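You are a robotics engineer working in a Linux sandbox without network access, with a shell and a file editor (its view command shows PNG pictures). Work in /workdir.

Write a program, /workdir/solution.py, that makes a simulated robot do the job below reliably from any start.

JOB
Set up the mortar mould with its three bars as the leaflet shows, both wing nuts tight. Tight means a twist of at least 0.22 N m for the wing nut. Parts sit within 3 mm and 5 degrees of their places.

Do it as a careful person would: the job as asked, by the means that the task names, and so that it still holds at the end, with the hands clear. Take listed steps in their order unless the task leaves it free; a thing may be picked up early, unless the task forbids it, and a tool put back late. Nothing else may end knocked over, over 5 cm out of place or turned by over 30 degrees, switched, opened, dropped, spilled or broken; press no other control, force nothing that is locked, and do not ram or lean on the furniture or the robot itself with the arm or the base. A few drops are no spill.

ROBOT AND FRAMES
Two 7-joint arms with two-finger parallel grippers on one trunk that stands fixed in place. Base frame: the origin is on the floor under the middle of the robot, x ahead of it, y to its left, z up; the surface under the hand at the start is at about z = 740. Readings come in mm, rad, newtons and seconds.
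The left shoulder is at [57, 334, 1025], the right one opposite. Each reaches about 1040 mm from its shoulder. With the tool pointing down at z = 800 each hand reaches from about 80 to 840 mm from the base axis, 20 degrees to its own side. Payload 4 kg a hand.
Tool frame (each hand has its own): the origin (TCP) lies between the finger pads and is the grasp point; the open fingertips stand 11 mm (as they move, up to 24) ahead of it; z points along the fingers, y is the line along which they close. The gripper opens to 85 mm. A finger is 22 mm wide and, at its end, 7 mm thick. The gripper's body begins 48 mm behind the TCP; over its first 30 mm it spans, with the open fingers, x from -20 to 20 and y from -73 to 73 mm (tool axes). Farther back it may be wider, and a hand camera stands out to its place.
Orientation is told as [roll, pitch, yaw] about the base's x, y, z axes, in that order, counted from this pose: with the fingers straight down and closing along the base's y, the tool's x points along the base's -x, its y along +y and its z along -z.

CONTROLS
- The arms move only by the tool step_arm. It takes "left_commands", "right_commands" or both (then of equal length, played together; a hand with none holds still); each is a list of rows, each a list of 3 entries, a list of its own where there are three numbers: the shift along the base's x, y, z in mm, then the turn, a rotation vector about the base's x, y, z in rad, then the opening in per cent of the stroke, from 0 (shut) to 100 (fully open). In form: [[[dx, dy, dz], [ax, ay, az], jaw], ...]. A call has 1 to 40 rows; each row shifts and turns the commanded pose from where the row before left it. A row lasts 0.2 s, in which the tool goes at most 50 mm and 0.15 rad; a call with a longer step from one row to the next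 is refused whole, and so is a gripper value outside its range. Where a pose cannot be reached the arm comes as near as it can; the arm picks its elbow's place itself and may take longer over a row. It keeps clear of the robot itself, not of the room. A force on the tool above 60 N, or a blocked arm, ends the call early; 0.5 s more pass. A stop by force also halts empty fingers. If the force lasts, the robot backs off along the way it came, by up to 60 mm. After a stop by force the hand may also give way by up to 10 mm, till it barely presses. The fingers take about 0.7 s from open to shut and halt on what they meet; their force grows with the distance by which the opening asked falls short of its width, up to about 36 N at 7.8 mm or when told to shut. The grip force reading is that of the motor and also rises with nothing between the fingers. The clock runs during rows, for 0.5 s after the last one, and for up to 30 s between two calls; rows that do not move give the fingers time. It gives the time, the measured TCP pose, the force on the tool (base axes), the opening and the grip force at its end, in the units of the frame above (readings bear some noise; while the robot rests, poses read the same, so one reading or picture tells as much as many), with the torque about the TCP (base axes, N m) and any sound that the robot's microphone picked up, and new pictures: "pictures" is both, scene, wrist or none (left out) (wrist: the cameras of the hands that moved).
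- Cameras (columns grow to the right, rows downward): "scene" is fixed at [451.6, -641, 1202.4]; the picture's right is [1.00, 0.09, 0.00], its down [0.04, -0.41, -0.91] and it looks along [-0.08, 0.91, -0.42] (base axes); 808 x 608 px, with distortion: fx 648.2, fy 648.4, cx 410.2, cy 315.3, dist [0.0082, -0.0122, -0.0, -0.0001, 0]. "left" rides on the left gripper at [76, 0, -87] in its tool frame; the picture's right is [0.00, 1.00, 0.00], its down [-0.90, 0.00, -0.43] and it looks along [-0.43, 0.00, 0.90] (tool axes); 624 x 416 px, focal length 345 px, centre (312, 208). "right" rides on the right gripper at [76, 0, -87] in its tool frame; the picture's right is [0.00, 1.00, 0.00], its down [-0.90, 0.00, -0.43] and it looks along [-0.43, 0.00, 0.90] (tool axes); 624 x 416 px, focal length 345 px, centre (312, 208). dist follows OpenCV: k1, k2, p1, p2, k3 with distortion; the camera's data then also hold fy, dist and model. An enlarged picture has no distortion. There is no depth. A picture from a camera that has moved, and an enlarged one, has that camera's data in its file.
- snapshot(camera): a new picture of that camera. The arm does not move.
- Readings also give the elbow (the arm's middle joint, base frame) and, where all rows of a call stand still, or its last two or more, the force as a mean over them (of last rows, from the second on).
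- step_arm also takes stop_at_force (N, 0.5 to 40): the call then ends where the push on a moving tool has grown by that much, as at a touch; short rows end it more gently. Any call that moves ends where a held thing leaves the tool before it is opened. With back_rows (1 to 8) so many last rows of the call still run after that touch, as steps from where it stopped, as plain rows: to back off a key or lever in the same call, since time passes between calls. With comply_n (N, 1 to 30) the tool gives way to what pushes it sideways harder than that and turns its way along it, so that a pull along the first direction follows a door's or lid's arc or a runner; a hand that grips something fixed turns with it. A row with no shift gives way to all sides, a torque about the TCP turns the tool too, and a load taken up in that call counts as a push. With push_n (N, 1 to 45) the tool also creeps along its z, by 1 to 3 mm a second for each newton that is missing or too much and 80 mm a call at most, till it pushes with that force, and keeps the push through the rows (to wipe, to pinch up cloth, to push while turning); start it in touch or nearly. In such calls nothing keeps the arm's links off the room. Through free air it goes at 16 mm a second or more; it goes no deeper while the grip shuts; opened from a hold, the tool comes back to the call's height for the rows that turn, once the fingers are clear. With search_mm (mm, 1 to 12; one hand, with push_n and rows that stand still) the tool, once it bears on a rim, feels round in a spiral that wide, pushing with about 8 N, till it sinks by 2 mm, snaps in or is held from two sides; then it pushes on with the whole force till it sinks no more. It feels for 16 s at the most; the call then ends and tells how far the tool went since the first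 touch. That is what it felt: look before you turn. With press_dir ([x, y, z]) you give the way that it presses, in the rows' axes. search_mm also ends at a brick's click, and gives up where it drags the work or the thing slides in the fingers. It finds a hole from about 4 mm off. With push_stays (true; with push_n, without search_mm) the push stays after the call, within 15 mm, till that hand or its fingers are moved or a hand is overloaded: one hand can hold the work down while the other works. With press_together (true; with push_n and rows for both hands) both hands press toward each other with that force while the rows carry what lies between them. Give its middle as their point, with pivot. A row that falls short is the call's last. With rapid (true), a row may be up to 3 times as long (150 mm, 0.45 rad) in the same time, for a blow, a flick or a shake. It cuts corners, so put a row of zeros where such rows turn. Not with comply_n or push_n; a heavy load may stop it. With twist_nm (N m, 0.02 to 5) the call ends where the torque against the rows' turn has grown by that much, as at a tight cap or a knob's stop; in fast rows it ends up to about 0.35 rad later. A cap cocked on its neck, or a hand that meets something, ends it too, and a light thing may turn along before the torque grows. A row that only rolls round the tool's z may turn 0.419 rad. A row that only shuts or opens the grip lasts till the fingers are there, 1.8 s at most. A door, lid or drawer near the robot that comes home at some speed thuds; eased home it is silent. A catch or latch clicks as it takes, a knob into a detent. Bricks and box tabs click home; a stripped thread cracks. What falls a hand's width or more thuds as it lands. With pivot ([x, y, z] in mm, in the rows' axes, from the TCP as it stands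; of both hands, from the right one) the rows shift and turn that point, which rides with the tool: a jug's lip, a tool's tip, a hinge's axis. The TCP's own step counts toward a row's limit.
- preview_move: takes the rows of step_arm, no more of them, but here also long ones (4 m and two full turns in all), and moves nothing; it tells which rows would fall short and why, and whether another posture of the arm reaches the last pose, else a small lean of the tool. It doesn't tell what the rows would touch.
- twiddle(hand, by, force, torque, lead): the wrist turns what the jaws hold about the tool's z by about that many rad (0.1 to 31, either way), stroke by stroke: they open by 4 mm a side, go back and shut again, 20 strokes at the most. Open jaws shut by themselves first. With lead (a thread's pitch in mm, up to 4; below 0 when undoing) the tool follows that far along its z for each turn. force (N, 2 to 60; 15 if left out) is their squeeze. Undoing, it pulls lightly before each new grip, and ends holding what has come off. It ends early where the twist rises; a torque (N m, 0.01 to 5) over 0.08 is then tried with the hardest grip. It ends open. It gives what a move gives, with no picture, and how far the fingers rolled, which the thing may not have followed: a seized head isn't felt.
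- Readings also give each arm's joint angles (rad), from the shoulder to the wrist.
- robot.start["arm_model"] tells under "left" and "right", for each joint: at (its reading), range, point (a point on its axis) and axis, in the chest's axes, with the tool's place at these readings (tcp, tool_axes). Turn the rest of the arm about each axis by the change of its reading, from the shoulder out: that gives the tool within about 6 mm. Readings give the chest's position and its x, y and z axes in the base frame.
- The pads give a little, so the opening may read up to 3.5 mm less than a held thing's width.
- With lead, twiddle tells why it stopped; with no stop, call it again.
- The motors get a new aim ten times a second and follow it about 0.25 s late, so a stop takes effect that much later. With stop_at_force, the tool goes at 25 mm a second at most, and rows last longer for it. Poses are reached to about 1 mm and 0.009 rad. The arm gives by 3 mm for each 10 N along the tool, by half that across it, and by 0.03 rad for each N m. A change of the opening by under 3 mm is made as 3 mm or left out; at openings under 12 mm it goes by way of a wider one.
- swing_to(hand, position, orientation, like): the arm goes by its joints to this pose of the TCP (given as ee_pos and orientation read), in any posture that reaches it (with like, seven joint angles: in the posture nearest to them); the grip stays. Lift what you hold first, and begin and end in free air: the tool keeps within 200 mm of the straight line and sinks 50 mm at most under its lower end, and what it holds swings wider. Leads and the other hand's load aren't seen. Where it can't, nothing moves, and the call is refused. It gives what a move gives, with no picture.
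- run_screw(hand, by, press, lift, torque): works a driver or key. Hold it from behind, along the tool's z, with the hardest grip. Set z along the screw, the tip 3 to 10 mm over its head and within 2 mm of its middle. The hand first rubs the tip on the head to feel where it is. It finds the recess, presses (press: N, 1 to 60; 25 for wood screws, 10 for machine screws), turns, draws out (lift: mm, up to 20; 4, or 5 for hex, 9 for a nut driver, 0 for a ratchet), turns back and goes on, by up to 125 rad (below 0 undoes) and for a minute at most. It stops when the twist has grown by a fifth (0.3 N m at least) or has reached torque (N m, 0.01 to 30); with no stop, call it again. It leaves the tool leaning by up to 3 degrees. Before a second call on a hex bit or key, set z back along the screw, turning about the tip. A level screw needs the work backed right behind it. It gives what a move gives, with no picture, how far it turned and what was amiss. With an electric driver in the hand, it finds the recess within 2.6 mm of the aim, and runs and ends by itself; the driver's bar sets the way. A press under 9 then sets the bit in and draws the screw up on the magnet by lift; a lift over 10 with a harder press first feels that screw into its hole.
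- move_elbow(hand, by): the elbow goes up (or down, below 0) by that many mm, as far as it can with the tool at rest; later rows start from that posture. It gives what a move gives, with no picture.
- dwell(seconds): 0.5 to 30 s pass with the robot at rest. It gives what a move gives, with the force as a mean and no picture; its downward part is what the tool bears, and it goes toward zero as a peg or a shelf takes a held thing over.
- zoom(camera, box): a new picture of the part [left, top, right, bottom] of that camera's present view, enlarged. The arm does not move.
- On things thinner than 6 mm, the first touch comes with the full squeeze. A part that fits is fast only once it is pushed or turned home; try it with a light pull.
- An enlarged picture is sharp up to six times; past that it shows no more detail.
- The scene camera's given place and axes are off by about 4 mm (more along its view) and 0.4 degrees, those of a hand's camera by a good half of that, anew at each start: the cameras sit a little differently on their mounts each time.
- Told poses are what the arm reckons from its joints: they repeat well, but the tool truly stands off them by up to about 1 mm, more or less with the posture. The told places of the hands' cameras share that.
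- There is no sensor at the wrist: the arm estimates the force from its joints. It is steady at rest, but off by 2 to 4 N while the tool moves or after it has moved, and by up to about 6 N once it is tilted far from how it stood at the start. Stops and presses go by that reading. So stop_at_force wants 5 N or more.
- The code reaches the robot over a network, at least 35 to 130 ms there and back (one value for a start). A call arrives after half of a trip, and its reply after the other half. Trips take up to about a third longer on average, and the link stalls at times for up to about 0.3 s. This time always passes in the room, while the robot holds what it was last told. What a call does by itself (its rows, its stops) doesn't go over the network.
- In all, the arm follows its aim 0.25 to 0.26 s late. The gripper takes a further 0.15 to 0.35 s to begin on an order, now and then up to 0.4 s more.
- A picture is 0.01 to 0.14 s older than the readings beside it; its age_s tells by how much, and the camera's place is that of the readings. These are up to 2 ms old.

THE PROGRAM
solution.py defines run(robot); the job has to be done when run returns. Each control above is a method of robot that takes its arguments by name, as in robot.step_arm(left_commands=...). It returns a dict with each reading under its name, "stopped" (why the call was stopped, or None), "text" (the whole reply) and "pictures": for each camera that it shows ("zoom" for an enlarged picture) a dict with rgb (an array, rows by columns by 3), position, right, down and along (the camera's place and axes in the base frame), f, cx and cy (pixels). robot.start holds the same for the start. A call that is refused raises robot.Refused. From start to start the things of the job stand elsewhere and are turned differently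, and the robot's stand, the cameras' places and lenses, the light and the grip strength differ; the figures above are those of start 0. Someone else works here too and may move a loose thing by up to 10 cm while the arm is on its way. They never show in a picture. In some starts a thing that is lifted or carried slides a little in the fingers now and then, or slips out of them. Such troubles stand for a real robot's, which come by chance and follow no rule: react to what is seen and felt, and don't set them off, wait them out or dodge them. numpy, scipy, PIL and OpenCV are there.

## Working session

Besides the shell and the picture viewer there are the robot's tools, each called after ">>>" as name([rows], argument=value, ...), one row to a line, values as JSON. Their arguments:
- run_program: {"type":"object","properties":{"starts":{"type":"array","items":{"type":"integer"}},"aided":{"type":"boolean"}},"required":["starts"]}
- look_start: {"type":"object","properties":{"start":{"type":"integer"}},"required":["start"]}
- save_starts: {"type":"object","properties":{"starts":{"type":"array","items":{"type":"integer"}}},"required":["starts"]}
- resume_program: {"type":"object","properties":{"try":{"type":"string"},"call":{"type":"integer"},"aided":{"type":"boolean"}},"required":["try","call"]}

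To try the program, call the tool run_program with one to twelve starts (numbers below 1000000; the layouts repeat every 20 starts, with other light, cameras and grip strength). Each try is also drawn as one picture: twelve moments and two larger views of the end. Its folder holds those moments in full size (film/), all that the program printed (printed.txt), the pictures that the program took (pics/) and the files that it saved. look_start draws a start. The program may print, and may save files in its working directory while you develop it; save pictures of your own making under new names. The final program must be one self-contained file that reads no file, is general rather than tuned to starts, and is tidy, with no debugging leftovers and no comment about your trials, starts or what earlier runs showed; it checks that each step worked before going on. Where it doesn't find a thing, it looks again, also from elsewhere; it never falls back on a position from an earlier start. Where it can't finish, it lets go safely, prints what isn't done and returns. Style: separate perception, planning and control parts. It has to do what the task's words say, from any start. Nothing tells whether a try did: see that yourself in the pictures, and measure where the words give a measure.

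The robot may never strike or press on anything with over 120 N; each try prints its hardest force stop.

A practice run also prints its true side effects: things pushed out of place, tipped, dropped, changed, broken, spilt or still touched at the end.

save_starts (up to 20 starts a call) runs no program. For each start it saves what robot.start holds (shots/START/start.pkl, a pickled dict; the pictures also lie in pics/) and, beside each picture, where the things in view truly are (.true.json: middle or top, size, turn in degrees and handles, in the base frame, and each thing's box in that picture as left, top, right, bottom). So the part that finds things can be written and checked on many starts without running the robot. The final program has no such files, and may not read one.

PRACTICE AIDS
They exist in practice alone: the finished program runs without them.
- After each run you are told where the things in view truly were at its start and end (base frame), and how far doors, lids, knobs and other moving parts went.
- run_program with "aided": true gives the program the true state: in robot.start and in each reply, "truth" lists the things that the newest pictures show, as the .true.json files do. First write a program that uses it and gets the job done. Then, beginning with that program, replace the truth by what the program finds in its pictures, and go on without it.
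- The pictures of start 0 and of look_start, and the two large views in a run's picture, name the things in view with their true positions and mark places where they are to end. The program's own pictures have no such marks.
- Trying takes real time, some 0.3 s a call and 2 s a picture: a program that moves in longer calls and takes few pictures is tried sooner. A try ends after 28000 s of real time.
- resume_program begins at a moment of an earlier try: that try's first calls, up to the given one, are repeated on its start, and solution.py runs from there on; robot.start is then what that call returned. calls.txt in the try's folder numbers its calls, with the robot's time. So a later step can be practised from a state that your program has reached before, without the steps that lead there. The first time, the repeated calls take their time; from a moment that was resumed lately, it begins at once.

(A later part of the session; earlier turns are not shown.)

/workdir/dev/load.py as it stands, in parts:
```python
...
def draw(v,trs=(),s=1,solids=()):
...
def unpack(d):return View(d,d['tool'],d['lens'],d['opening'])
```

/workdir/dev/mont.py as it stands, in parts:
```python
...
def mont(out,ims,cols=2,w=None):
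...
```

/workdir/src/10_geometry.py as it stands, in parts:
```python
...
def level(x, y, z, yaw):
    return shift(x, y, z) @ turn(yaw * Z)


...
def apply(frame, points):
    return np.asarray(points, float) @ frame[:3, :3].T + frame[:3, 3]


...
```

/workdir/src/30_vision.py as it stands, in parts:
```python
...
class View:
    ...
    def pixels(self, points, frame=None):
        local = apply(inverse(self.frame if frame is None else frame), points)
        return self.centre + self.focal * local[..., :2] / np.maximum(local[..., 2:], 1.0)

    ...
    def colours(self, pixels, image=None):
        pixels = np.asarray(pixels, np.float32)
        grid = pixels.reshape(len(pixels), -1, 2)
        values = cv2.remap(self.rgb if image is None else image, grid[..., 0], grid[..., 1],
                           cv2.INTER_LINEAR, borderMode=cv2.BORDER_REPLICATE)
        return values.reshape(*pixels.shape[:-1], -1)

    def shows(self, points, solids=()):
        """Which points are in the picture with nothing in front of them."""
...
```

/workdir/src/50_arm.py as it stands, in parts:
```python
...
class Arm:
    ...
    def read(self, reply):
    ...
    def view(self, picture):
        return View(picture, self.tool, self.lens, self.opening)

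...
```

```bash
cd /workdir; cat src/30_vision.py src/50_arm.py dev/load.py solution.py
```

```text
# ======================================================================================
# Perception: fitting the models to the edges in a picture
# ======================================================================================


class View:
    """A picture of a hand's camera with its pose and the solids that are in its way."""

    def __init__(self, picture, tool, lens, opening):
        self.rgb = np.ascontiguousarray(picture["rgb"]).astype(np.float32)
        self.tool, self.frame, self.opening = tool, tool @ lens, opening
        self.focal = picture["f"]
        self.centre = np.array([picture["cx"], picture["cy"]]) - 0.5
        self.size = np.array(self.rgb.shape[1::-1])
        self.blockers = [solid.moved(tool) for solid in finger_solids(opening) + [PALM]]

    def pixels(self, points, frame=None):
        local = apply(inverse(self.frame if frame is None else frame), points)
        return self.centre + self.focal * local[..., :2] / np.maximum(local[..., 2:], 1.0)

    def on_plane(self, pixels, height):
        """Where the pixels' rays meet the level plane at that height."""
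        flat = (np.asarray(pixels, float) - self.centre) / self.focal
        rays = np.concatenate([flat, np.ones_like(flat[..., :1])], axis=-1) @ self.frame[:3, :3].T
        return self.frame[:3, 3] + rays * (height - self.frame[2, 3]) / rays[..., 2:]

    def colours(self, pixels, image=None):
        pixels = np.asarray(pixels, np.float32)
        grid = pixels.reshape(len(pixels), -1, 2)
        values = cv2.remap(self.rgb if image is None else image, grid[..., 0], grid[..., 1],
                           cv2.INTER_LINEAR, borderMode=cv2.BORDER_REPLICATE)
        return values.reshape(*pixels.shape[:-1], -1)

    def shows(self, points, solids=()):
        """Which points are in the picture with nothing in front of them."""
        pixels, eye = self.pixels(points), self.frame[:3, 3]
        clear = np.all((pixels > 3) & (pixels < self.size - 4), axis=1)
        for group, margin in ((self.blockers, 1.0), (solids, -0.25)):
            for solid in group:
                clear[clear] = ~solid.hides(eye, points[clear], margin)
        return clear


class Trace:
    """The edges of a shape at a pose, as a view should show them, and what it does show there."""

    STEP = 0.5
    FAINTEST = 2.0

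    def __init__(self, view, shape, frame, others=()):
        self.view = view
        points, tangents, tags = shape.outline(apply(inverse(frame), view.frame[:3, 3]),
                                               1 / view.focal)
        keep = view.shows(apply(frame, points), shape.solids_at(frame) + list(others))
        self.points, self.tags = points[keep], tags[keep]
        self.pixels = view.pixels(apply(frame, self.points))
        self.along = unit(view.pixels(apply(frame, self.points + 0.1 * tangents[keep])) - self.pixels)
        self.normals = self.along[:, ::-1] * (1, -1)
        self.targets, self.weights = self.pixels, np.zeros(len(self.points))

    def steepness(self, reach):
        """Offsets across each edge (pixels) and how fast the colour changes there."""
        offsets = np.arange(-reach - 1, reach + 1.01, self.STEP)
        if not len(self.points):
            return offsets[1:-1], np.zeros((0, len(offsets) - 2))
        line = self.pixels[:, None] + offsets[:, None] * self.normals[:, None]
        profile = sum(self.view.colours(line + side * self.along[:, None]) for side in (-1, 0, 1)) / 3
        change = np.linalg.norm(profile[:, 2:] - profile[:, :-2], axis=2) / np.sqrt(3)
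        return offsets[1:-1], change

    def search(self, reach):
        """Finds the likeliest edge within reach (pixels) of each point."""
        offsets, change = self.steepness(reach)
        left, middle, right = change[:, :-2], change[:, 1:-1], change[:, 2:]
        peaks = (middle >= left) & (middle > right) & (middle > self.FAINTEST)
        merit = peaks * np.sqrt(middle) * np.exp(-0.5 * (offsets[1:-1] / (0.7 * reach)) ** 2)
        rows, best = np.arange(len(change)), merit.argmax(axis=1)
        left, middle, right = left[rows, best], middle[rows, best], right[rows, best]
        fraction = 0.5 * (left - right) / np.minimum(left - 2 * middle + right, -1e-6)
        found = offsets[best + 1] + self.STEP * np.clip(fraction, -1, 1)
        self.targets = self.pixels + found[:, None] * self.normals
        self.weights = peaks[rows, best] * middle / (middle + 6.0)
        return self

    def misfit(self, frame, camera=None):
        pixels = self.view.pixels(apply(frame, self.points), camera)
        return np.sum((pixels - self.targets) * self.normals, axis=1)


def solve(misfit, weights, start, spread, tolerance):
    """Robust least squares for misfit(x) in pixels, with x known to within spread of zero."""
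    steps = np.diag(spread * 1e-3)
    base = misfit(start)
    slopes = np.column_stack([(misfit(start + step) - base) / 1e-3 for step in steps])
    change = np.zeros(len(start))
    for width in (4 * tolerance, 2 * tolerance, tolerance, tolerance, tolerance):
        weight = weights / (1 + ((base + slopes @ change) / width) ** 2) ** 2
        normal = slopes.T @ (weight[:, None] * slopes) + np.eye(len(start))
        change = -np.linalg.solve(normal, slopes.T @ (weight * base) + start / spread)
    return start + change * spread, np.linalg.inv(normal) * np.outer(spread, spread)


# ======================================================================================
# Control: one arm with its gripper and camera
# ======================================================================================

DOWN = pose(axes=np.diag([-1.0, 1.0, -1.0]))
ROW_SHIFT, ROW_TURN, ROLL_TURN, MOST_ROWS = 40.0, 0.14, 0.4, 40


class Setback(Exception):
    """A step did not work out; it may be tried again."""


class Reach:
    """Where an arm's wrist can go, with the elbow up and leaning a little outward."""

    UPPER_ARM, FOREARM, HAND = 420.8, 314.4, 309.5
    LEAN = 25 * DEG

    def __init__(self, start, side):
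        self.model = start["arm_model"][side]
        self.chest = pose(start["chest position"], np.array(start["chest axes"]).T)
        self.shoulder = apply(self.chest, np.mean(self.model["point"][1:2], axis=0))
        self.sign = 1 if side == "left" else -1

    def wrist(self, tool):
        """The wrist's distance from the shoulder, its bend and the axis that it bends about."""
        way = tool[:3, 3] - self.HAND * tool[:3, 2] - self.shoulder
        span, ahead = np.linalg.norm(way), unit(way)
        up = unit(Z - ahead * ahead[2])
        outward = np.cos(self.LEAN) * up + self.sign * np.sin(self.LEAN) * np.cross(up, ahead)
        cosine = np.clip((self.UPPER_ARM ** 2 + span ** 2 - self.FOREARM ** 2)
                         / (2 * self.UPPER_ARM * span), -1, 1)
        elbow = self.UPPER_ARM * (cosine * ahead + np.sqrt(1 - cosine ** 2) * outward)
        forearm = unit(way - elbow)
        return span, np.arccos(forearm @ tool[:3, 2]), unit(np.cross(forearm, tool[:3, 2]))

    def roll(self, tool):
        """The last joint's angle about the tool's z; it cannot pass through half a turn."""
        hinge = self.wrist(tool)[2]
        return np.arctan2(-hinge @ tool[:3, 0], -hinge @ tool[:3, 1])

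    def strain(self, tool):
        """0 for an easy pose, 1 at the edge of what the arm can do."""
        span, bend, _ = self.wrist(tool)
        return max(0.0, (span - 640) / 85, (320 - span) / 65, (bend - 1.7) / 0.3,
                   (0.7 - bend) / 0.45, (abs(self.roll(tool)) - 2.5) / 0.75)

    def path(self, start, goal, joint):
        """Poses on the way, turning the way round that the last joint allows."""
        first = self.roll(start)
        first = self.sign * joint + wrap(first - self.sign * joint)
        last = self.roll(goal)
        tilt = np.cross(start[:3, 2], goal[:3, 2])
        tilt = unit(tilt) * np.arctan2(np.linalg.norm(tilt), start[:3, 2] @ goal[:3, 2])
        count = 2 + int(distance(start, goal) / 60 + (abs(last - first) + np.linalg.norm(tilt)) / 0.3)
        poses = []
        for part in np.arange(1, count + 1) / count:
            tool = turn(part * tilt) @ start
            tool[:3, 3] = start[:3, 3] + part * (goal[:3, 3] - start[:3, 3])
            poses.append(tool @ turn((first + part * (last - first) - self.roll(tool)) * Z))
        return poses


class Arm:
    def __init__(self, robot, side):
        self.robot, self.side = robot, side
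        self.reach = Reach(robot.start, side)
        self.read(robot.start)
        self.aim, self.jaw = self.tool, 100.0
        picture = robot.start["pictures"][side]
        axes = np.column_stack([picture[key] for key in ("right", "down", "along")])
        self.lens = inverse(self.tool) @ pose(picture["position"], Rotation.from_matrix(axes).as_matrix())

    def read(self, reply):
        value = lambda name: reply[f"{self.side}_{name}"]
        axes = Rotation.from_euler("xyz", value("orientation")).as_matrix()
        self.tool = pose(value("ee_pos"), axes) @ DOWN
        self.joints = np.array(value("joint angles"))
        self.force, self.moment = np.array(value("ft_force")), np.array(value("moment"))
        self.opening, self.squeeze = value("opening"), value("finger_force")
        self.stopped, self.text = reply["stopped"], reply["text"]

    def rows(self, poses, pace=ROW_SHIFT, swing=ROW_TURN):
        rows, last = [], self.aim
        for goal in poses:
            move, spin = goal[:3, 3] - last[:3, 3], turn_between(last, goal)
            count = max(1, int(np.ceil(max(np.linalg.norm(move) / pace,
                                           np.linalg.norm(spin) / swing) - 1e-6)))
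            rows += [[(move / count).tolist(), (spin / count).tolist(), self.jaw]] * count
            last = goal
        return rows

    def play(self, rows, **options):
        """Runs the rows; tells whether all of them were carried out."""
        for first in range(0, len(rows), MOST_ROWS):
            part = rows[first:first + MOST_ROWS]
            self.read(self.robot.step_arm(**{f"{self.side}_commands": part}, **options))
            if self.stopped or "out of reach" in self.text:
                self.aim = self.tool
                return False
            for move, spin, _ in part:
                self.aim = pose(self.aim[:3, 3] + move, (turn(spin) @ self.aim)[:3, :3])
        return True

    def move(self, *poses, pace=ROW_SHIFT, swing=ROW_TURN, **options):
        return self.play(self.rows(poses, pace, swing), **options)

    def rest(self, rows=2, **options):
        return self.play([[[0, 0, 0], [0, 0, 0], self.jaw]] * rows, **options)

    def set_jaws(self, opening):
        self.jaw = float(np.clip(100 * opening / FULL_OPENING, 0, 100))

    def grip(self, opening):
        self.set_jaws(opening)
        self.rest(3)

    def view(self, picture):
        return View(picture, self.tool, self.lens, self.opening)

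    def look(self):
        return self.view(self.robot.snapshot(camera=self.side)["pictures"][self.side])

    def zoom(self, view, points, margin=12):
        """An enlarged picture of the part of the present view that holds the points."""
        pixels = view.pixels(points)
        low, high = pixels.min(axis=0) - margin, pixels.max(axis=0) + margin
        size = view.size * np.clip(np.max((high - low) / view.size), 1 / 5, 1)
        corner = np.clip((low + high - size) / 2, 0, view.size - size)
        box = [int(round(number)) for number in (*corner, *(corner + size))]
        return self.view(self.robot.zoom(camera=self.side, box=box)["pictures"]["zoom"])

import glob as _g, pickle, sys, os, json, time
for _f in sorted(_g.glob('/workdir/src/[0-8]*.py')):exec(compile(open(_f).read(),_f,'exec'))
sys.path.insert(0,'/workdir/dev');from mont import mont
np.set_printoptions(precision=2,suppress=True,linewidth=170)
def draw(v,trs=(),s=1,solids=()):
    im=cv2.resize(v.rgb.astype(np.uint8)[:,:,::-1],None,fx=s,fy=s,interpolation=cv2.INTER_CUBIC)
    for so in solids:
        c=so.corners; loc=apply(inverse(v.frame),c)
        if (loc[:,2]<3).any():continue
        h=cv2.convexHull(np.round((v.pixels(c)+.5)*s).astype(np.int32));cv2.polylines(im,[h],True,(255,255,0),1)
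    for t in trs:
        for p,q,w in zip(t.pixels,t.targets,t.weights):
            c=(0,255,0) if w>0 and np.linalg.norm(p-q)<1 else (0,0,255)
            cv2.circle(im,tuple(np.round(((p+.5)*s-.5)*16).astype(int)),int(11*max(1,s*.7)),c,-1,cv2.LINE_AA,4)
    return im
def P(T):
    return '[%.1f %.1f %.1f | %s]'%(*T[:3,3],' '.join('%.1f'%a for a in Rotation.from_matrix(T[:3,:3]).as_euler('xyz')/DEG))
def pack(v):return dict(rgb=v.rgb.astype(np.uint8),f=v.focal,cx=v.centre[0]+.5,cy=v.centre[1]+.5,tool=v.tool,lens=inverse(v.tool)@v.frame,opening=v.opening)
def unpack(d):return View(d,d['tool'],d['lens'],d['opening'])
exec(open('/workdir/dev/load.py').read())
def run(robot):
    L=Arm(robot,'left');R=Arm(robot,'right');out={'left':[],'right':[]}
    def go(a,x,y,z,yaw):
        g=level(x,y,z,yaw*DEG)@DOWN
        ok=a.move(*a.reach.path(a.aim,g,a.joints[6]))
        if not ok:print(a.side,x,y,yaw,[l for l in a.text.split('\n') if 'reach' in l],a.joints)
    def look(a):out[a.side].append(pack(a.look()))
    go(L,480,520,1040,90)
    for y,yaw in((-110,90),(-320,90),(-110,270),(-320,270)):go(R,480,y,1040,yaw);look(R)
    go(R,400,-480,1060,180)
    for y,yaw in((520,90),(300,90),(80,90),(80,270),(300,270),(520,270)):go(L,480,y,1040,yaw);look(L)
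    pickle.dump(out,open('survey.pkl','wb'))
    print(L.joints,R.joints)
```

```bash
cd /workdir; cat dev/mont.py summ.py; python3 summ.py | head -30; cat > /tmp/a.py <<'E'
exec(open('/workdir/dev/load.py').read())
for s in (3,6):
    D=pickle.load(open(f'runs/009_start{s}/survey.pkl','rb'))
    ims=[d['rgb'][:,:,::-1] for d in D['left']+D['right']]
    mont(f'pics/sv{s}.png',ims,3,520)
E
python3 /tmp/a.py
```

```text
import sys,cv2,numpy as np
def mont(out,ims,cols=2,w=None):
    ims=[cv2.imread(i) if isinstance(i,str) else i for i in ims]
    if w: ims=[cv2.resize(i,(w,int(i.shape[0]*w/i.shape[1])),interpolation=cv2.INTER_AREA if i.shape[1]>w else cv2.INTER_CUBIC) for i in ims]
    H=max(i.shape[0] for i in ims);W=max(i.shape[1] for i in ims)
    rows=(len(ims)+cols-1)//cols
    o=np.zeros((rows*H,cols*W,3),np.uint8)
    for k,i in enumerate(ims):
        o[k//cols*H:k//cols*H+i.shape[0],k%cols*W:k%cols*W+i.shape[1]]=i
    cv2.imwrite(out,o)
if __name__=='__main__':
    mont(sys.argv[1],sys.argv[4:],int(sys.argv[2]),int(sys.argv[3]) or None)
import json,pickle,glob
for s in range(20):
    d=pickle.load(open(f'shots/{s}/start.pkl','rb'))
    th={}
    for c in('scene','left','right'):
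        for t in json.load(open(f'shots/{s}/pics/000_{c}.true.json'))['things']:
            th[(t['name'],tuple(t['centre']))]=t
    print('== start',s,'L',d['left_ee_pos'],d['left_orientation'],'R',d['right_ee_pos'],d['right_orientation'],'chest',d['chest position'],'cam',d['pictures']['scene']['position'])
    print('   '+'; '.join(f"{t['name'].split()[-1] if 'bar' not in t['name'].split()[-1] else t['name'][:3]} {[int(x) for x in t['centre']]} y{int(t['yaw'])}"+(f" t{t['tilt']}" if t['tilt'] else '') for t in th.values()))
== start 0 L [526.0, 319.5, 1044.0] [0.0, -0.002, 0.0] R [527.7, -130.8, 1019.6] [0.0, -0.002, 0.0] chest [-0.1, 0.1, 1024.8] cam [ 451.6 -641.  1202.4]
   base [516, 250, 788] y-84; wall [373, 548, 760] y-71; wall [444, 570, 760] y-94; divider [323, 109, 766] y-89; divider [324, 65, 766] y-89; divider [324, 21, 766] y-89; divider [325, -23, 766] y-89; frame [610, 574, 748] y-88; guide [419, 248, 746] y-90; bla [595, -29, 788] y-97; yel [588, -83, 788] y-97; bla [602, 26, 788] y-97; nut [391, 83, 748] y108 t90; nut [370, -115, 748] y-126 t90; holder [595, -29, 756] y-97; leaflet [825, 236, 873] y-81
== start 1 L [376.0, 18.8, 1121.1] [0.0, -0.002, -0.002] R [459.6, -290.0, 1101.6] [0.0, 0.0, -0.002] chest [-0.1, -0.2, 1024.9] cam [ 1.1000e+00 -7.5060e+02  1.2136e+03]
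   base [537, 61, 788] y-90; wall [449, 318, 760] y-29; wall [337, 364, 760] y92; divider [395, -122, 766] y-75; divider [406, -165, 766] y-75; divider [418, -207, 766] y-75; divider [429, -250, 766] y-75; frame [609, 395, 748] y-105; guide [384, 98, 746] y-104; bla [546, -182, 788] y-60; yel [573, -229, 788] y-60; bla [518, -134, 788] y-60; nut [472, -331, 748] y-96 t90; nut [319, -84, 748] y-120 t90; holder [412, -186, 749] y-75; holder [546, -182, 756] y-60
== start 2 L [446.1, 110.4, 1067.6] [0.0, 0.002, 0.0] R [420.3, -186.6, 1088.8] [0.002, -0.002, -0.002] chest [-0.1, 0.0, 1024.9] cam [ 174.4 -765.  1094.9]
   base [501, 158, 788] y-119; wall [318, 484, 760] y-83; wall [389, 418, 760] y85; divider [359, -34, 766] y-61; divider [380, -73, 766] y-61; divider [401, -111, 766] y-61; divider [422, -150, 766] y-61; frame [486, 459, 748] y-105; guide [283, 174, 746] y-74; bla [566, -136, 788] y-86; yel [570, -191, 788] y-86; bla [562, -82, 788] y-86; nut [511, -265, 748] y17 t90; nut [307, -226, 748] y109 t90; holder [390, -92, 749] y-61; holder [566, -136, 756] y-86
== start 3 L [424.7, 176.4, 1073.2] [0.0, 0.0, -0.002] R [467.4, -277.4, 1058.4] [0.0, -0.001, -0.002] chest [0.0, -0.1, 1024.8] cam [  53.1 -721.3 1073.2]
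   base [500, 177, 788] y-74; wall [388, 91, 760] y93; wall [634, 410, 760] y38; divider [480, -83, 766] y-90; divider [480, -127, 766] y-90; divider [481, -171, 766] y-90; divider [481, -215, 766] y-90; frame [659, 163, 748] y-85; guide [567, -241, 746] y83; bla [675, -216, 788] y-108; yel [658, -268, 788] y-108; bla [691, -164, 788] y-108; nut [828, -190, 748] y-118 t90; nut [688, -15, 748] y-146 t90; holder [481, -149, 749] y-90; holder [675, -216, 756] y-108
== start 4 L [416.9, 193.5, 1091.4] [0.003, -0.002, -0.002] R [427.1, -168.3, 1106.7] [0.0, 0.0, 0.002] chest [-0.0, 0.1, 1024.8] cam [  31.3 -645.8 1190.5]
   base [577, 178, 788] y-63; wall [421, 542, 760] y64; wall [503, 437, 760] y-98; divider [381, 30, 766] y-87; divider [383, -14, 766] y-87; divider [384, -58, 766] y-87; divider [386, -102, 766] y-87; frame [644, 520, 748] y-92; guide [437, 304, 746] y-90; bla [674, -63, 788] y-98; yel [666, -118, 788] y-98; bla [681, -9, 788] y-98; nut [667, -228, 748] y-25 t90; nut [531, -26, 748] y81 t90; holder [384, -36, 749] y-87; holder [674, -63, 756] y-98
== start 5 L [411.1, 204.7, 1095.7] [0.002, -0.002, -0.003] R [496.6, -220.9, 1025.0] [0.001, -0.002, -0.002] chest [0.1, 0.0, 1024.8] cam [  -2.7 -632.2 1129.3]
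   base [518, 193, 788] y86; wall [375, 190, 760] y-94; wall [417, 455, 760] y-89; divider [451, -1, 766] y-89; divider [452, -45, 766] y-89; divider [452, -89, 766] y-89; divider [453, -133, 766] y-89; frame [518, 467, 748] y104; guide [317, 359, 746] y94; bla [545, -39, 788] y-105; yel [530, -92, 788] y-105; bla [560, 14, 788] y-105; nut [279, -218, 748] y-94 t90; nut [370, 13, 748] y-53 t90; holder [452, -67, 749] y-89; holder [545, -39, 756] y-105
== start 6 L [453.4, 77.3, 1113.0] [0.0, -0.001, 0.0] R [435.5, -325.9, 1113.3] [0.0, -0.002, -0.002] chest [-0.0, 0.1, 1024.8] cam [   7.1 -724.4 1217. ]
   base [548, 31, 788] y-88; wall [380, 110, 760] y62; wall [475, 412, 760] y94; divider [429, -210, 766] y-109; divider [415, -251, 766] y-109; divider [400, -293, 766] y-109; divider [386, -334, 766] y-109; frame [605, 354, 748] y-91; guide [465, -10, 746] y-90; bla [594, -220, 788] y-104; yel [581, -274, 788] y-104; bla [607, -167, 788] y-104; nut [669, -208, 748] y-98 t90; nut [655, 9, 748] y36 t90; holder [407, -272, 749] y-109; holder [594, -220, 756] y-104
== start 7 L [444.8, 115.3, 1049.2] [-0.002, 0.0, -0.002] R [457.6, -293.1, 1093.1] [-0.002, 0.002, -0.003] chest [0.1, 0.0, 1024.7] cam [-131.5 -660.8 1137. ]
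   base [453, 48, 788] y177; wall [671, 489, 760] y172; wall [512, 390, 760] y-94; divider [382, -84, 766] y-69; divider [397, -125, 766] y-69; divider [413, -166, 766] y-69; divider [429, -207, 766] y-69; frame [616, 323, 748] y-93; guide [440, 246, 746] y106; bla [566, -121, 788] y-76; yel [579, -175, 788] y-76; bla [553, -68, 788] y-76; nut [620, -240, 748] y73 t90; nut [622, 6, 748] y26 t90; holder [405, -145, 749] y-69; holder [566, -121, 756] y-76
== start 8 L [435.2, 149.7, 1099.9] [-0.002, 0.0, 0.002] R [465.5, -281.2, 1038.9] [0.002, -0.002, 0.0] chest [0.0, -0.2, 1024.8] cam [   69.7 -1008.3  1471.4]
   base [623, 96, 788] y-71; wall [421, 417, 760] y95; wall [468, 322, 760] y-96; divider [427, -117, 766] y-82; divider [434, -160, 766] y-82; divider [440, -204, 766] y-82; divider [446, -247, 766] y-82; frame [731, 407, 748] y-163; guide [438, 79, 746] y-84; bla [655, -186, 788] y-92; yel [652, -241, 788] y-92; bla [657, -131, 788] y-92; nut [369, 113, 748] y-133 t90; nut [519, -137, 748] y7 t90; holder [437, -182, 749] y-82; holder [655, -186, 756] y-92
== start 9 L [488.5, 237.5, 1070.7] [0.0, 0.0, 0.0] R [432.8, -155.3, 1062.8] [0.0, 0.0, 0.0] chest [-0.2, -0.0, 1024.8] cam [ 385.  -757.4 1301.2]
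   base [454, 136, 788] y-116; wall [404, 391, 760] y-97; wall [475, 432, 760] y-94; divider [326, -54, 766] y-70; divider [341, -96, 766] y-70; divider [356, -137, 766] y-70; divider [371, -178, 766] y-70; frame [641, 488, 748] y-163; guide [304, 127, 746] y-88; bla [628, -65, 788] y-83; yel [635, -119, 788] y-83; bla [621, -10, 788] y-83; nut [455, -83, 748] y65 t90; nut [689, -194, 748] y-40 t90; holder [349, -116, 749] y-70; holder [628, -65, 756] y-83
== start 10 L [447.1, 111.0, 1093.2] [0.0, 0.0, 0.0] R [400.4, -227.0, 1115.7] [0.0, -0.002, -0.002] chest [0.0, 0.0, 1024.8] cam [   1.3 -690.2 1114.9]
   base [495, 144, 788] y175; wall [494, 256, 760] y-6; wall [452, 418, 760] y84; divider [496, -169, 766] y-98; divider [491, -212, 766] y-98; divider [485, -256, 766] y-98; divider [479, -300, 766] y-98; frame [586, 446, 748] y-116; guide [323, 250, 746] y94; bla [601, -82, 788] y-70; yel [620, -134, 788] y-70; bla [582, -30, 788] y-70; nut [472, -93, 748] y86 t90; nut [670, 149, 748] y-114 t90; holder [488, -234, 749] y-98; holder [601, -82, 756] y-70
== start 11 L [433.7, 152.6, 1069.1] [0.002, 0.0, 0.0] R [494.5, -224.6, 1033.3] [0.002, 0.0, 0.0] chest [0.0, 0.0, 1024.9] cam [ 218.3 -673.1 1088.7]
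   base [464, 177, 788] y-103; wall [326, 570, 760] y53; wall [419, 507, 760] y-84; divider [379, -44, 766] y-58; divider [402, -82, 766] y-58; divider [426, -119, 766] y-58; divider [449, -156, 766] y-58; frame [499, 470, 748] y96; guide [293, 313, 746] y65; bla [567, -79, 788] y-102; yel [555, -133, 788] y-102; bla [578, -25, 788] y-102; nut [274, 6, 748] y125 t90; nut [253, 84, 748] y-4 t90; holder [414, -100, 749] y-58; holder [567, -79, 756] y-102
== start 12 L [424.9, 175.3, 1079.2] [0.0, 0.0, 0.0] R [419.9, -187.0, 1107.6] [0.0, 0.0, 0.0] chest [0.1, 0.1, 1024.8] cam [ -45.6 -296.3 1645.2]
   base [473, 189, 788] y-101; wall [429, 547, 760] y69; wall [595, 246, 760] y77; divider [379, -34, 766] y-92; divider [377, -78, 766] y-92; divider [376, -122, 766] y-92; divider [375, -166, 766] y-92; frame [565, 533, 748] y112; guide [344, 167, 746] y-85; bla [622, -54, 788] y-76; yel [635, -108, 788] y-76; bla [610, -1, 788] y-76; nut [469, -118, 748] y90 t90; nut [490, -232, 748] y176 t90; holder [377, -100, 749] y-92; holder [622, -54, 756] y-76
== start 13 L [439.5, 135.4, 1094.1] [0.0, 0.0, 0.0] R [435.9, -146.2, 1087.2] [-0.001, 0.002, 0.002] chest [-0.0, -0.0, 1025.0] cam [ 206.5 -687.1 1193.6]
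   base [538, 211, 788] y-87; wall [385, 462, 760] y-122; wall [238, 330, 760] y-96; divider [363, -39, 766] y-74; divider [375, -81, 766] y-74; divider [387, -123, 766] y-74; divider [398, -166, 766] y-74; frame [521, 496, 748] y-76; guide [343, 155, 746] y117; bla [554, -20, 788] y-100; yel [545, -74, 788] y-100; bla [564, 34, 788] y-100; nut [474, -228, 748] y-30 t90; nut [746, -28, 748] y125 t90; holder [381, -102, 749] y-74; holder [554, -20, 756] y-100
== start 14 L [447.8, 105.2, 1042.1] [0.0, 0.0, 0.0] R [459.5, -290.2, 1099.2] [0.002, 0.0, -0.002] chest [0.0, 0.1, 1024.8] cam [ -49.2 -681.5 1158.8]
   base [504, 8, 788] y3; wall [462, 276, 760] y-102; wall [534, 314, 760] y96; divider [442, -149, 766] y-79; divider [451, -193, 766] y-79; divider [459, -236, 766] y-79; divider [467, -279, 766] y-79; frame [661, 284, 748] y-93; guide [361, 388, 746] y-97; bla [636, -156, 788] y-76; yel [649, -210, 788] y-76; bla [623, -103, 788] y-76; nut [348, -161, 748] y-110 t90; nut [654, -346, 748] y-80 t90; holder [455, -214, 749] y-79; holder [636, -156, 756] y-76
```

View /workdir/pics/sv3.png

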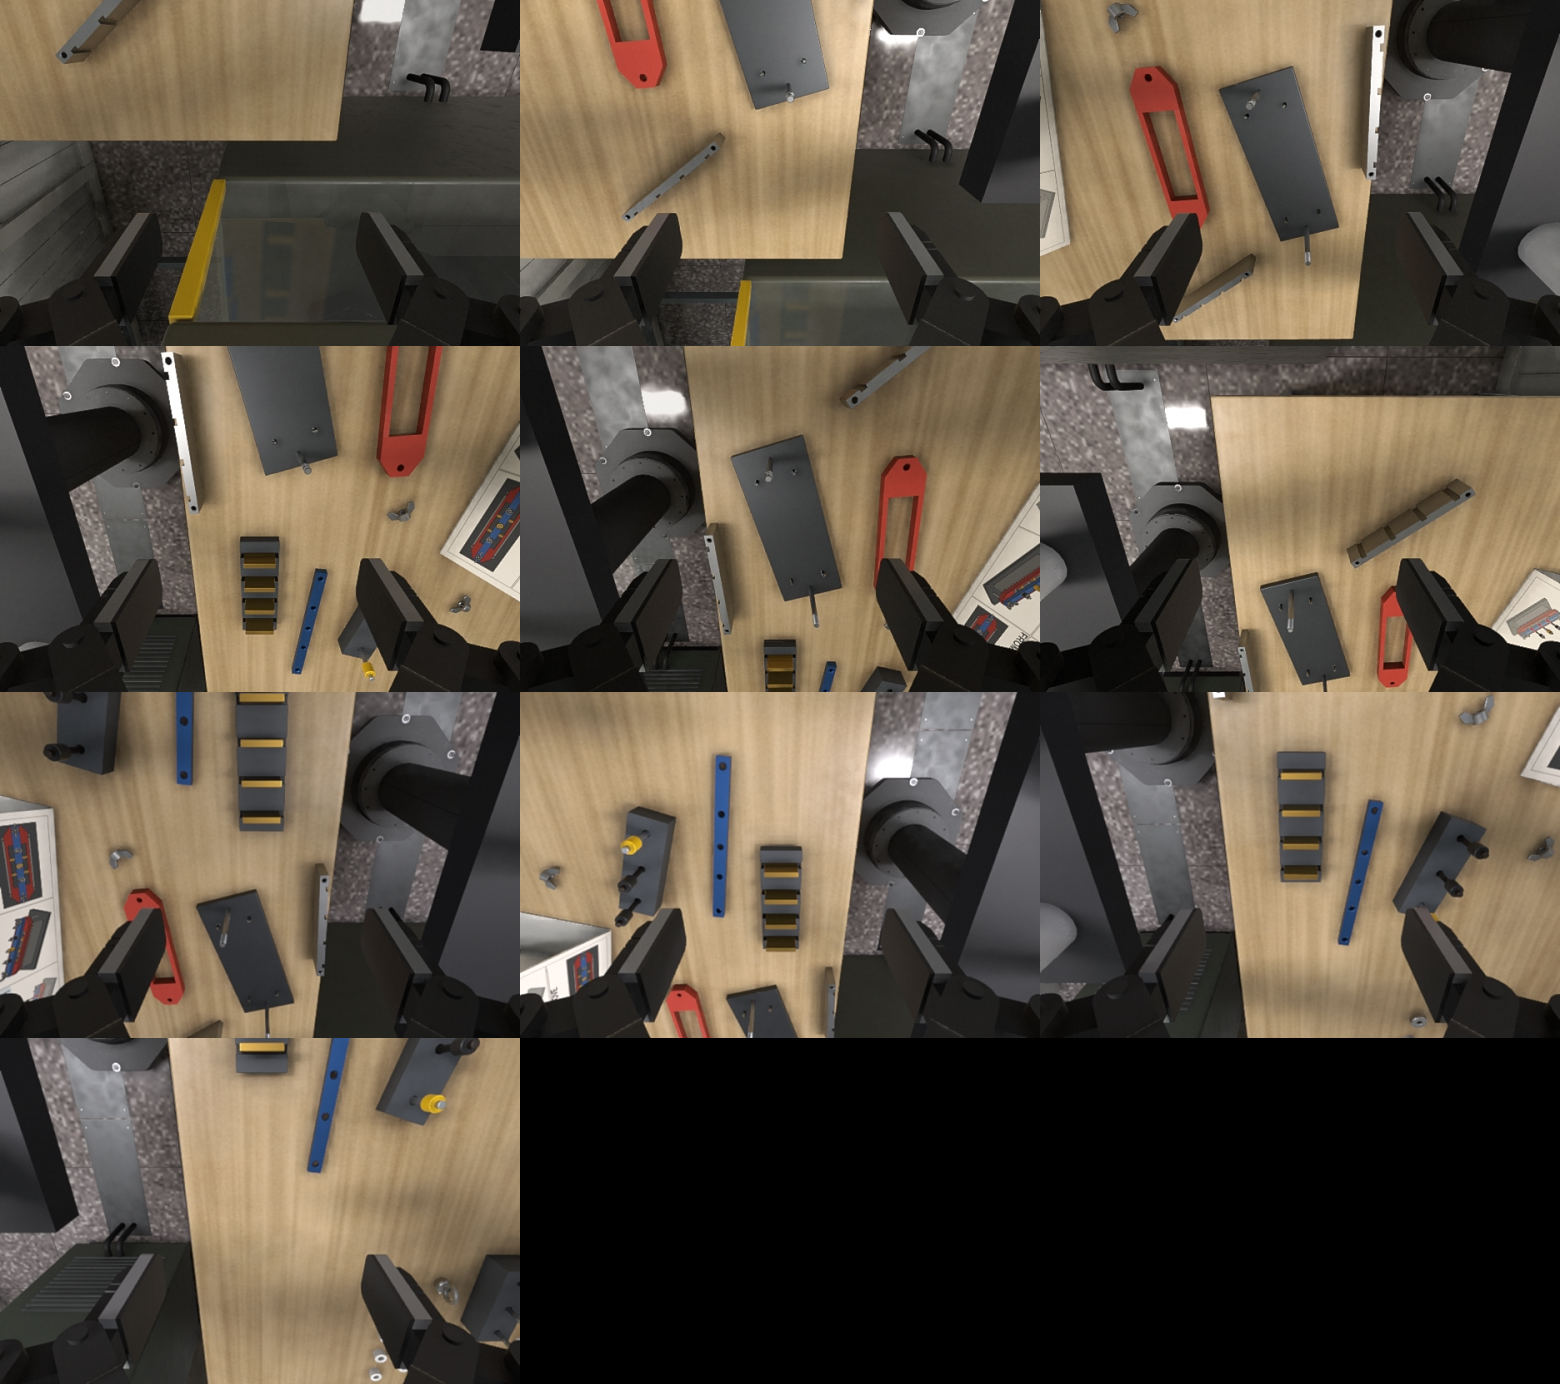

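View /workdir/pics/sv6.png

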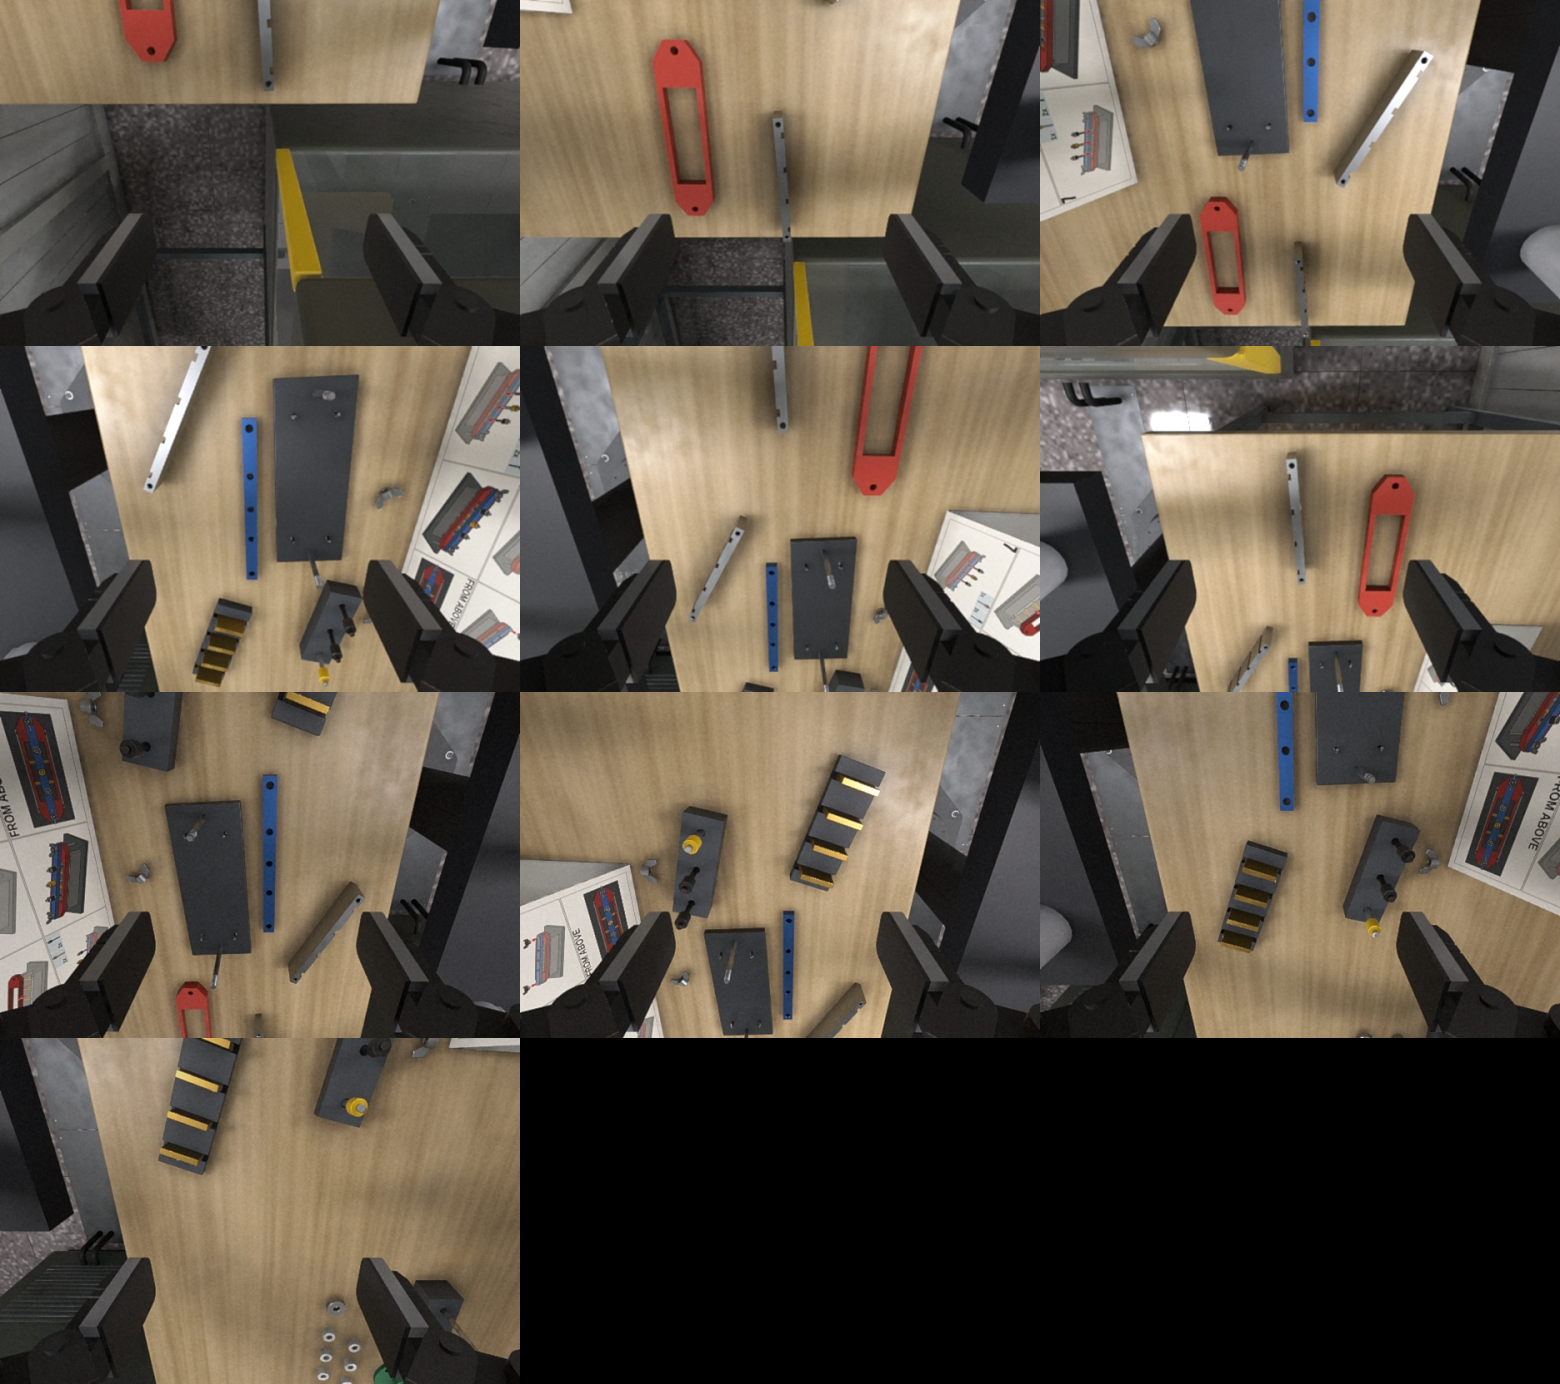

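```bash
cd /workdir; cat >> dev/load.py <<'E'
def truth(s):
    th={}
    for c in('scene','left','right'):
        for t in json.load(open(f'/workdir/shots/{s%20}/pics/000_{c}.true.json'))['things']:
            th[(t['name'],tuple(t['centre']))]=t
    return list(th.values())
E
cat > /tmp/a.py <<'E'
exec(open('/workdir/dev/load.py').read())
print([(t['name'],t['size']) for t in truth(0)])
ims=[]
for s in range(20):
    d=pickle.load(open(f'shots/{s}/start.pkl','rb'))
    ims.append(d['pictures']['right']['rgb'][:,:,::-1])
mont('pics/a.png',ims,5,312)
E
python3 /tmp/a.py
```

```text
[('mould base', [256.0, 100.0, 96.0]), ('grooved wall', [188.0, 12.0, 40.0]), ('grooved wall', [188.0, 12.0, 40.0]), ('brass divider', [8.0, 47.0, 40.0]), ('brass divider', [8.0, 47.0, 40.0]), ('brass divider', [8.0, 47.0, 40.0]), ('brass divider', [8.0, 47.0, 40.0]), ('red hopper frame', [244.0, 56.0, 16.0]), ('blue bar guide', [244.0, 18.0, 12.0]), ('black collared bar', [17.0, 17.0, 84.0]), ('yellow collared bar', [17.0, 17.0, 84.0]), ('black collared bar', [17.0, 17.0, 84.0]), ('wing nut', [40.0, 17.0, 21.0]), ('wing nut', [40.0, 17.0, 21.0]), ('bar holder', [154.0, 52.0, 32.0]), ('leaflet', [420.0, 193.0, 265.0])]
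```

View /workdir/pics/a.png

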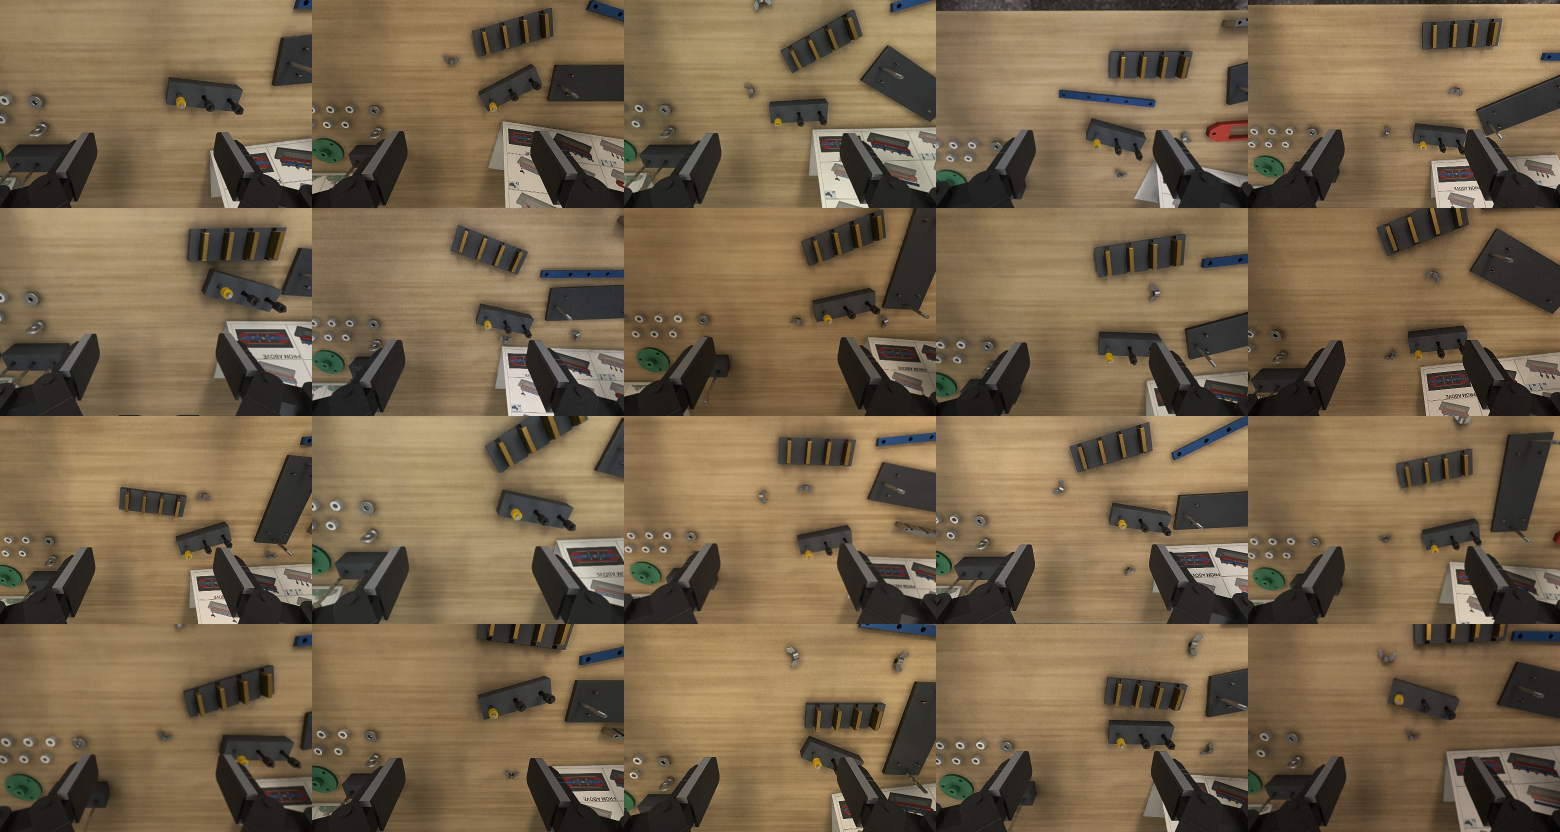

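```bash
cd /workdir; cat > /tmp/a.py <<'E'
exec(open('/workdir/dev/load.py').read())
def feats(v):
    L=np.log(cv2.GaussianBlur(v.rgb,(0,0),0.7)+6)
    f=np.dstack([L[...,0]-L[...,1],L[...,2]-L[...,1],L.mean(2)])
    m=(f[...,0]>0.02)&(f[...,0]<0.5)&(f[...,1]<-0.2)&(f[...,1]>-0.8)&(f[...,2]>4.1)
    return f,np.median(f[m],axis=0),m
S={}
views=[]
for s in (3,6,13,17):
    D=pickle.load(open(f'runs/009_start{s}/survey.pkl','rb'))
    views+=[(s,unpack(d)) for d in D['left']+D['right']]
for s in range(20):
    d=pickle.load(open(f'shots/{s}/start.pkl','rb'))
    class R:start=d
    for side in('left','right'):
        a=Arm(R,side);views.append((s,a.view(d['pictures'][side])))
for s,v in views:
    f,w,m=feats(v);S.setdefault('ref',[]).append(w[None])
    S.setdefault('wood',[]).append((f[m]-w)[::200])
    for t in truth(s):
        T=level(*t['centre'],t['yaw']*DEG);n=t['name']
        pts={'mould base':[(x,y,-36) for x in(-60,0,60) for y in(-30,0,30)],'grooved wall':[(x,0,20) for x in(-50,0,50)],'brass divider':[(0,y,20) for y in(-10,0,10)],
         'red hopper frame':[(x,0,8) for x in(-85,85)],'blue bar guide':[(x,0,6) for x in(-80,-24,24,80)],'yellow collared bar':[(0,0,26)],'black collared bar':[(0,0,26)],'bar holder':[(x,y,16) for x in(-28,28) for y in(-15,15)],'wing nut':[(0,0,0),(12,0,0),(-12,0,0)]}.get(n)
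        if not pts:continue
        p=apply(T,pts);p=p[v.shows(p)]
        if len(p):S.setdefault(n,[]).append(v.colours(v.pixels(p),f.astype(np.float32))-w)
for n,x in S.items():
    x=np.vstack(x);print('%-20s'%n,len(x),*[np.percentile(x[:,k],[2,20,50,80,98]) for k in range(3)])
E
python3 /tmp/a.py
```

```text
ref                  80 [0.13 0.15 0.16 0.2  0.22] [-0.37 -0.34 -0.33 -0.27 -0.25] [4.6  4.74 4.85 4.95 5.03]
wood                 56373 [-0.03 -0.01 -0.    0.01  0.03] [-0.04 -0.02 -0.    0.02  0.07] [-0.5  -0.16 -0.    0.11  0.25]
grooved wall         188 [-0.17 -0.16 -0.15 -0.14 -0.07] [0.17 0.25 0.27 0.28 0.3 ] [-0.6  -0.38 -0.25  0.05  0.6 ]
mould base           478 [-0.2  -0.18 -0.17 -0.16 -0.14] [0.26 0.29 0.3  0.31 0.33] [-0.92 -0.81 -0.74 -0.65 -0.42]
red hopper frame     60 [0.67 0.74 0.77 0.8  0.82] [0.08 0.09 0.11 0.13 0.17] [-0.69 -0.59 -0.45 -0.36 -0.28]
wing nut             265 [-0.17 -0.15 -0.13 -0.08 -0.  ] [0.02 0.18 0.24 0.27 0.29] [-1.02 -0.46 -0.28 -0.14  0.28]
brass divider        606 [-0.08  0.04  0.07  0.09  0.12] [-0.6  -0.43 -0.37 -0.2   0.11] [-1.23 -0.61 -0.43 -0.27  0.23]
blue bar guide       160 [-0.7  -0.68 -0.66 -0.63 -0.52] [0.64 0.72 0.74 0.76 0.77] [-0.95 -0.68 -0.49 -0.22  0.21]
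yellow collared bar  49 [0.02 0.06 0.07 0.09 0.13] [-1.66 -1.37 -1.06 -0.77 -0.32] [-0.71 -0.48 -0.31 -0.19 -0.04]
bar holder           200 [-0.2  -0.19 -0.18 -0.17  0.01] [0.11 0.29 0.31 0.32 0.33] [-1.38 -0.65 -0.57 -0.54 -0.38]
black collared bar   92 [-0.15 -0.14 -0.12 -0.07 -0.01] [0.12 0.19 0.26 0.28 0.31] [-1.62 -1.37 -1.19 -1.02 -0.86]
```

```bash
cd /workdir; cat > /tmp/a.py <<'E'
exec(open('/workdir/dev/load.py').read())
ims=[]
for s,side,k in ((3,'right',1),(6,'right',1),(13,'left',2),(17,'right',0)):
    D=pickle.load(open(f'runs/009_start{s}/survey.pkl','rb'));v=unpack(D[side][k])
    t=[t for t in truth(s) if t['name']=='leaflet']
    print(t)
    if not t:continue
    t=t[0];T=level(*t['centre'][:2],740,t['yaw']*DEG)
    im=draw(v,s=1.25)
    pts=[(-210,-96,0),(210,-96,0),(210,96,265),(-210,96,265),(-210,96,0),(210,96,0)]
    for a,b in((0,1),(1,2),(2,3),(3,0),(0,4),(1,5),(3,4),(2,5)):
        for p in v.pixels(apply(T,np.linspace(pts[a],pts[b],60))):cv2.circle(im,tuple((p*1.25).astype(int)),1,(0,0,255),-1)
    ims.append(im)
mont('pics/a.png',ims,2)
E
python3 /tmp/a.py
```

```text
[]
[]
[]
[]Traceback (most recent call last):
  File "/tmp/a.py", line 14, in <module>
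    mont('pics/a.png',ims,2)
    ~~~~^^^^^^^^^^^^^^^^^^^^
  File "/workdir/dev/mont.py", line 5, in mont
    H=max(i.shape[0] for i in ims);W=max(i.shape[1] for i in ims)
ValueError: max() iterable argument is empty
```

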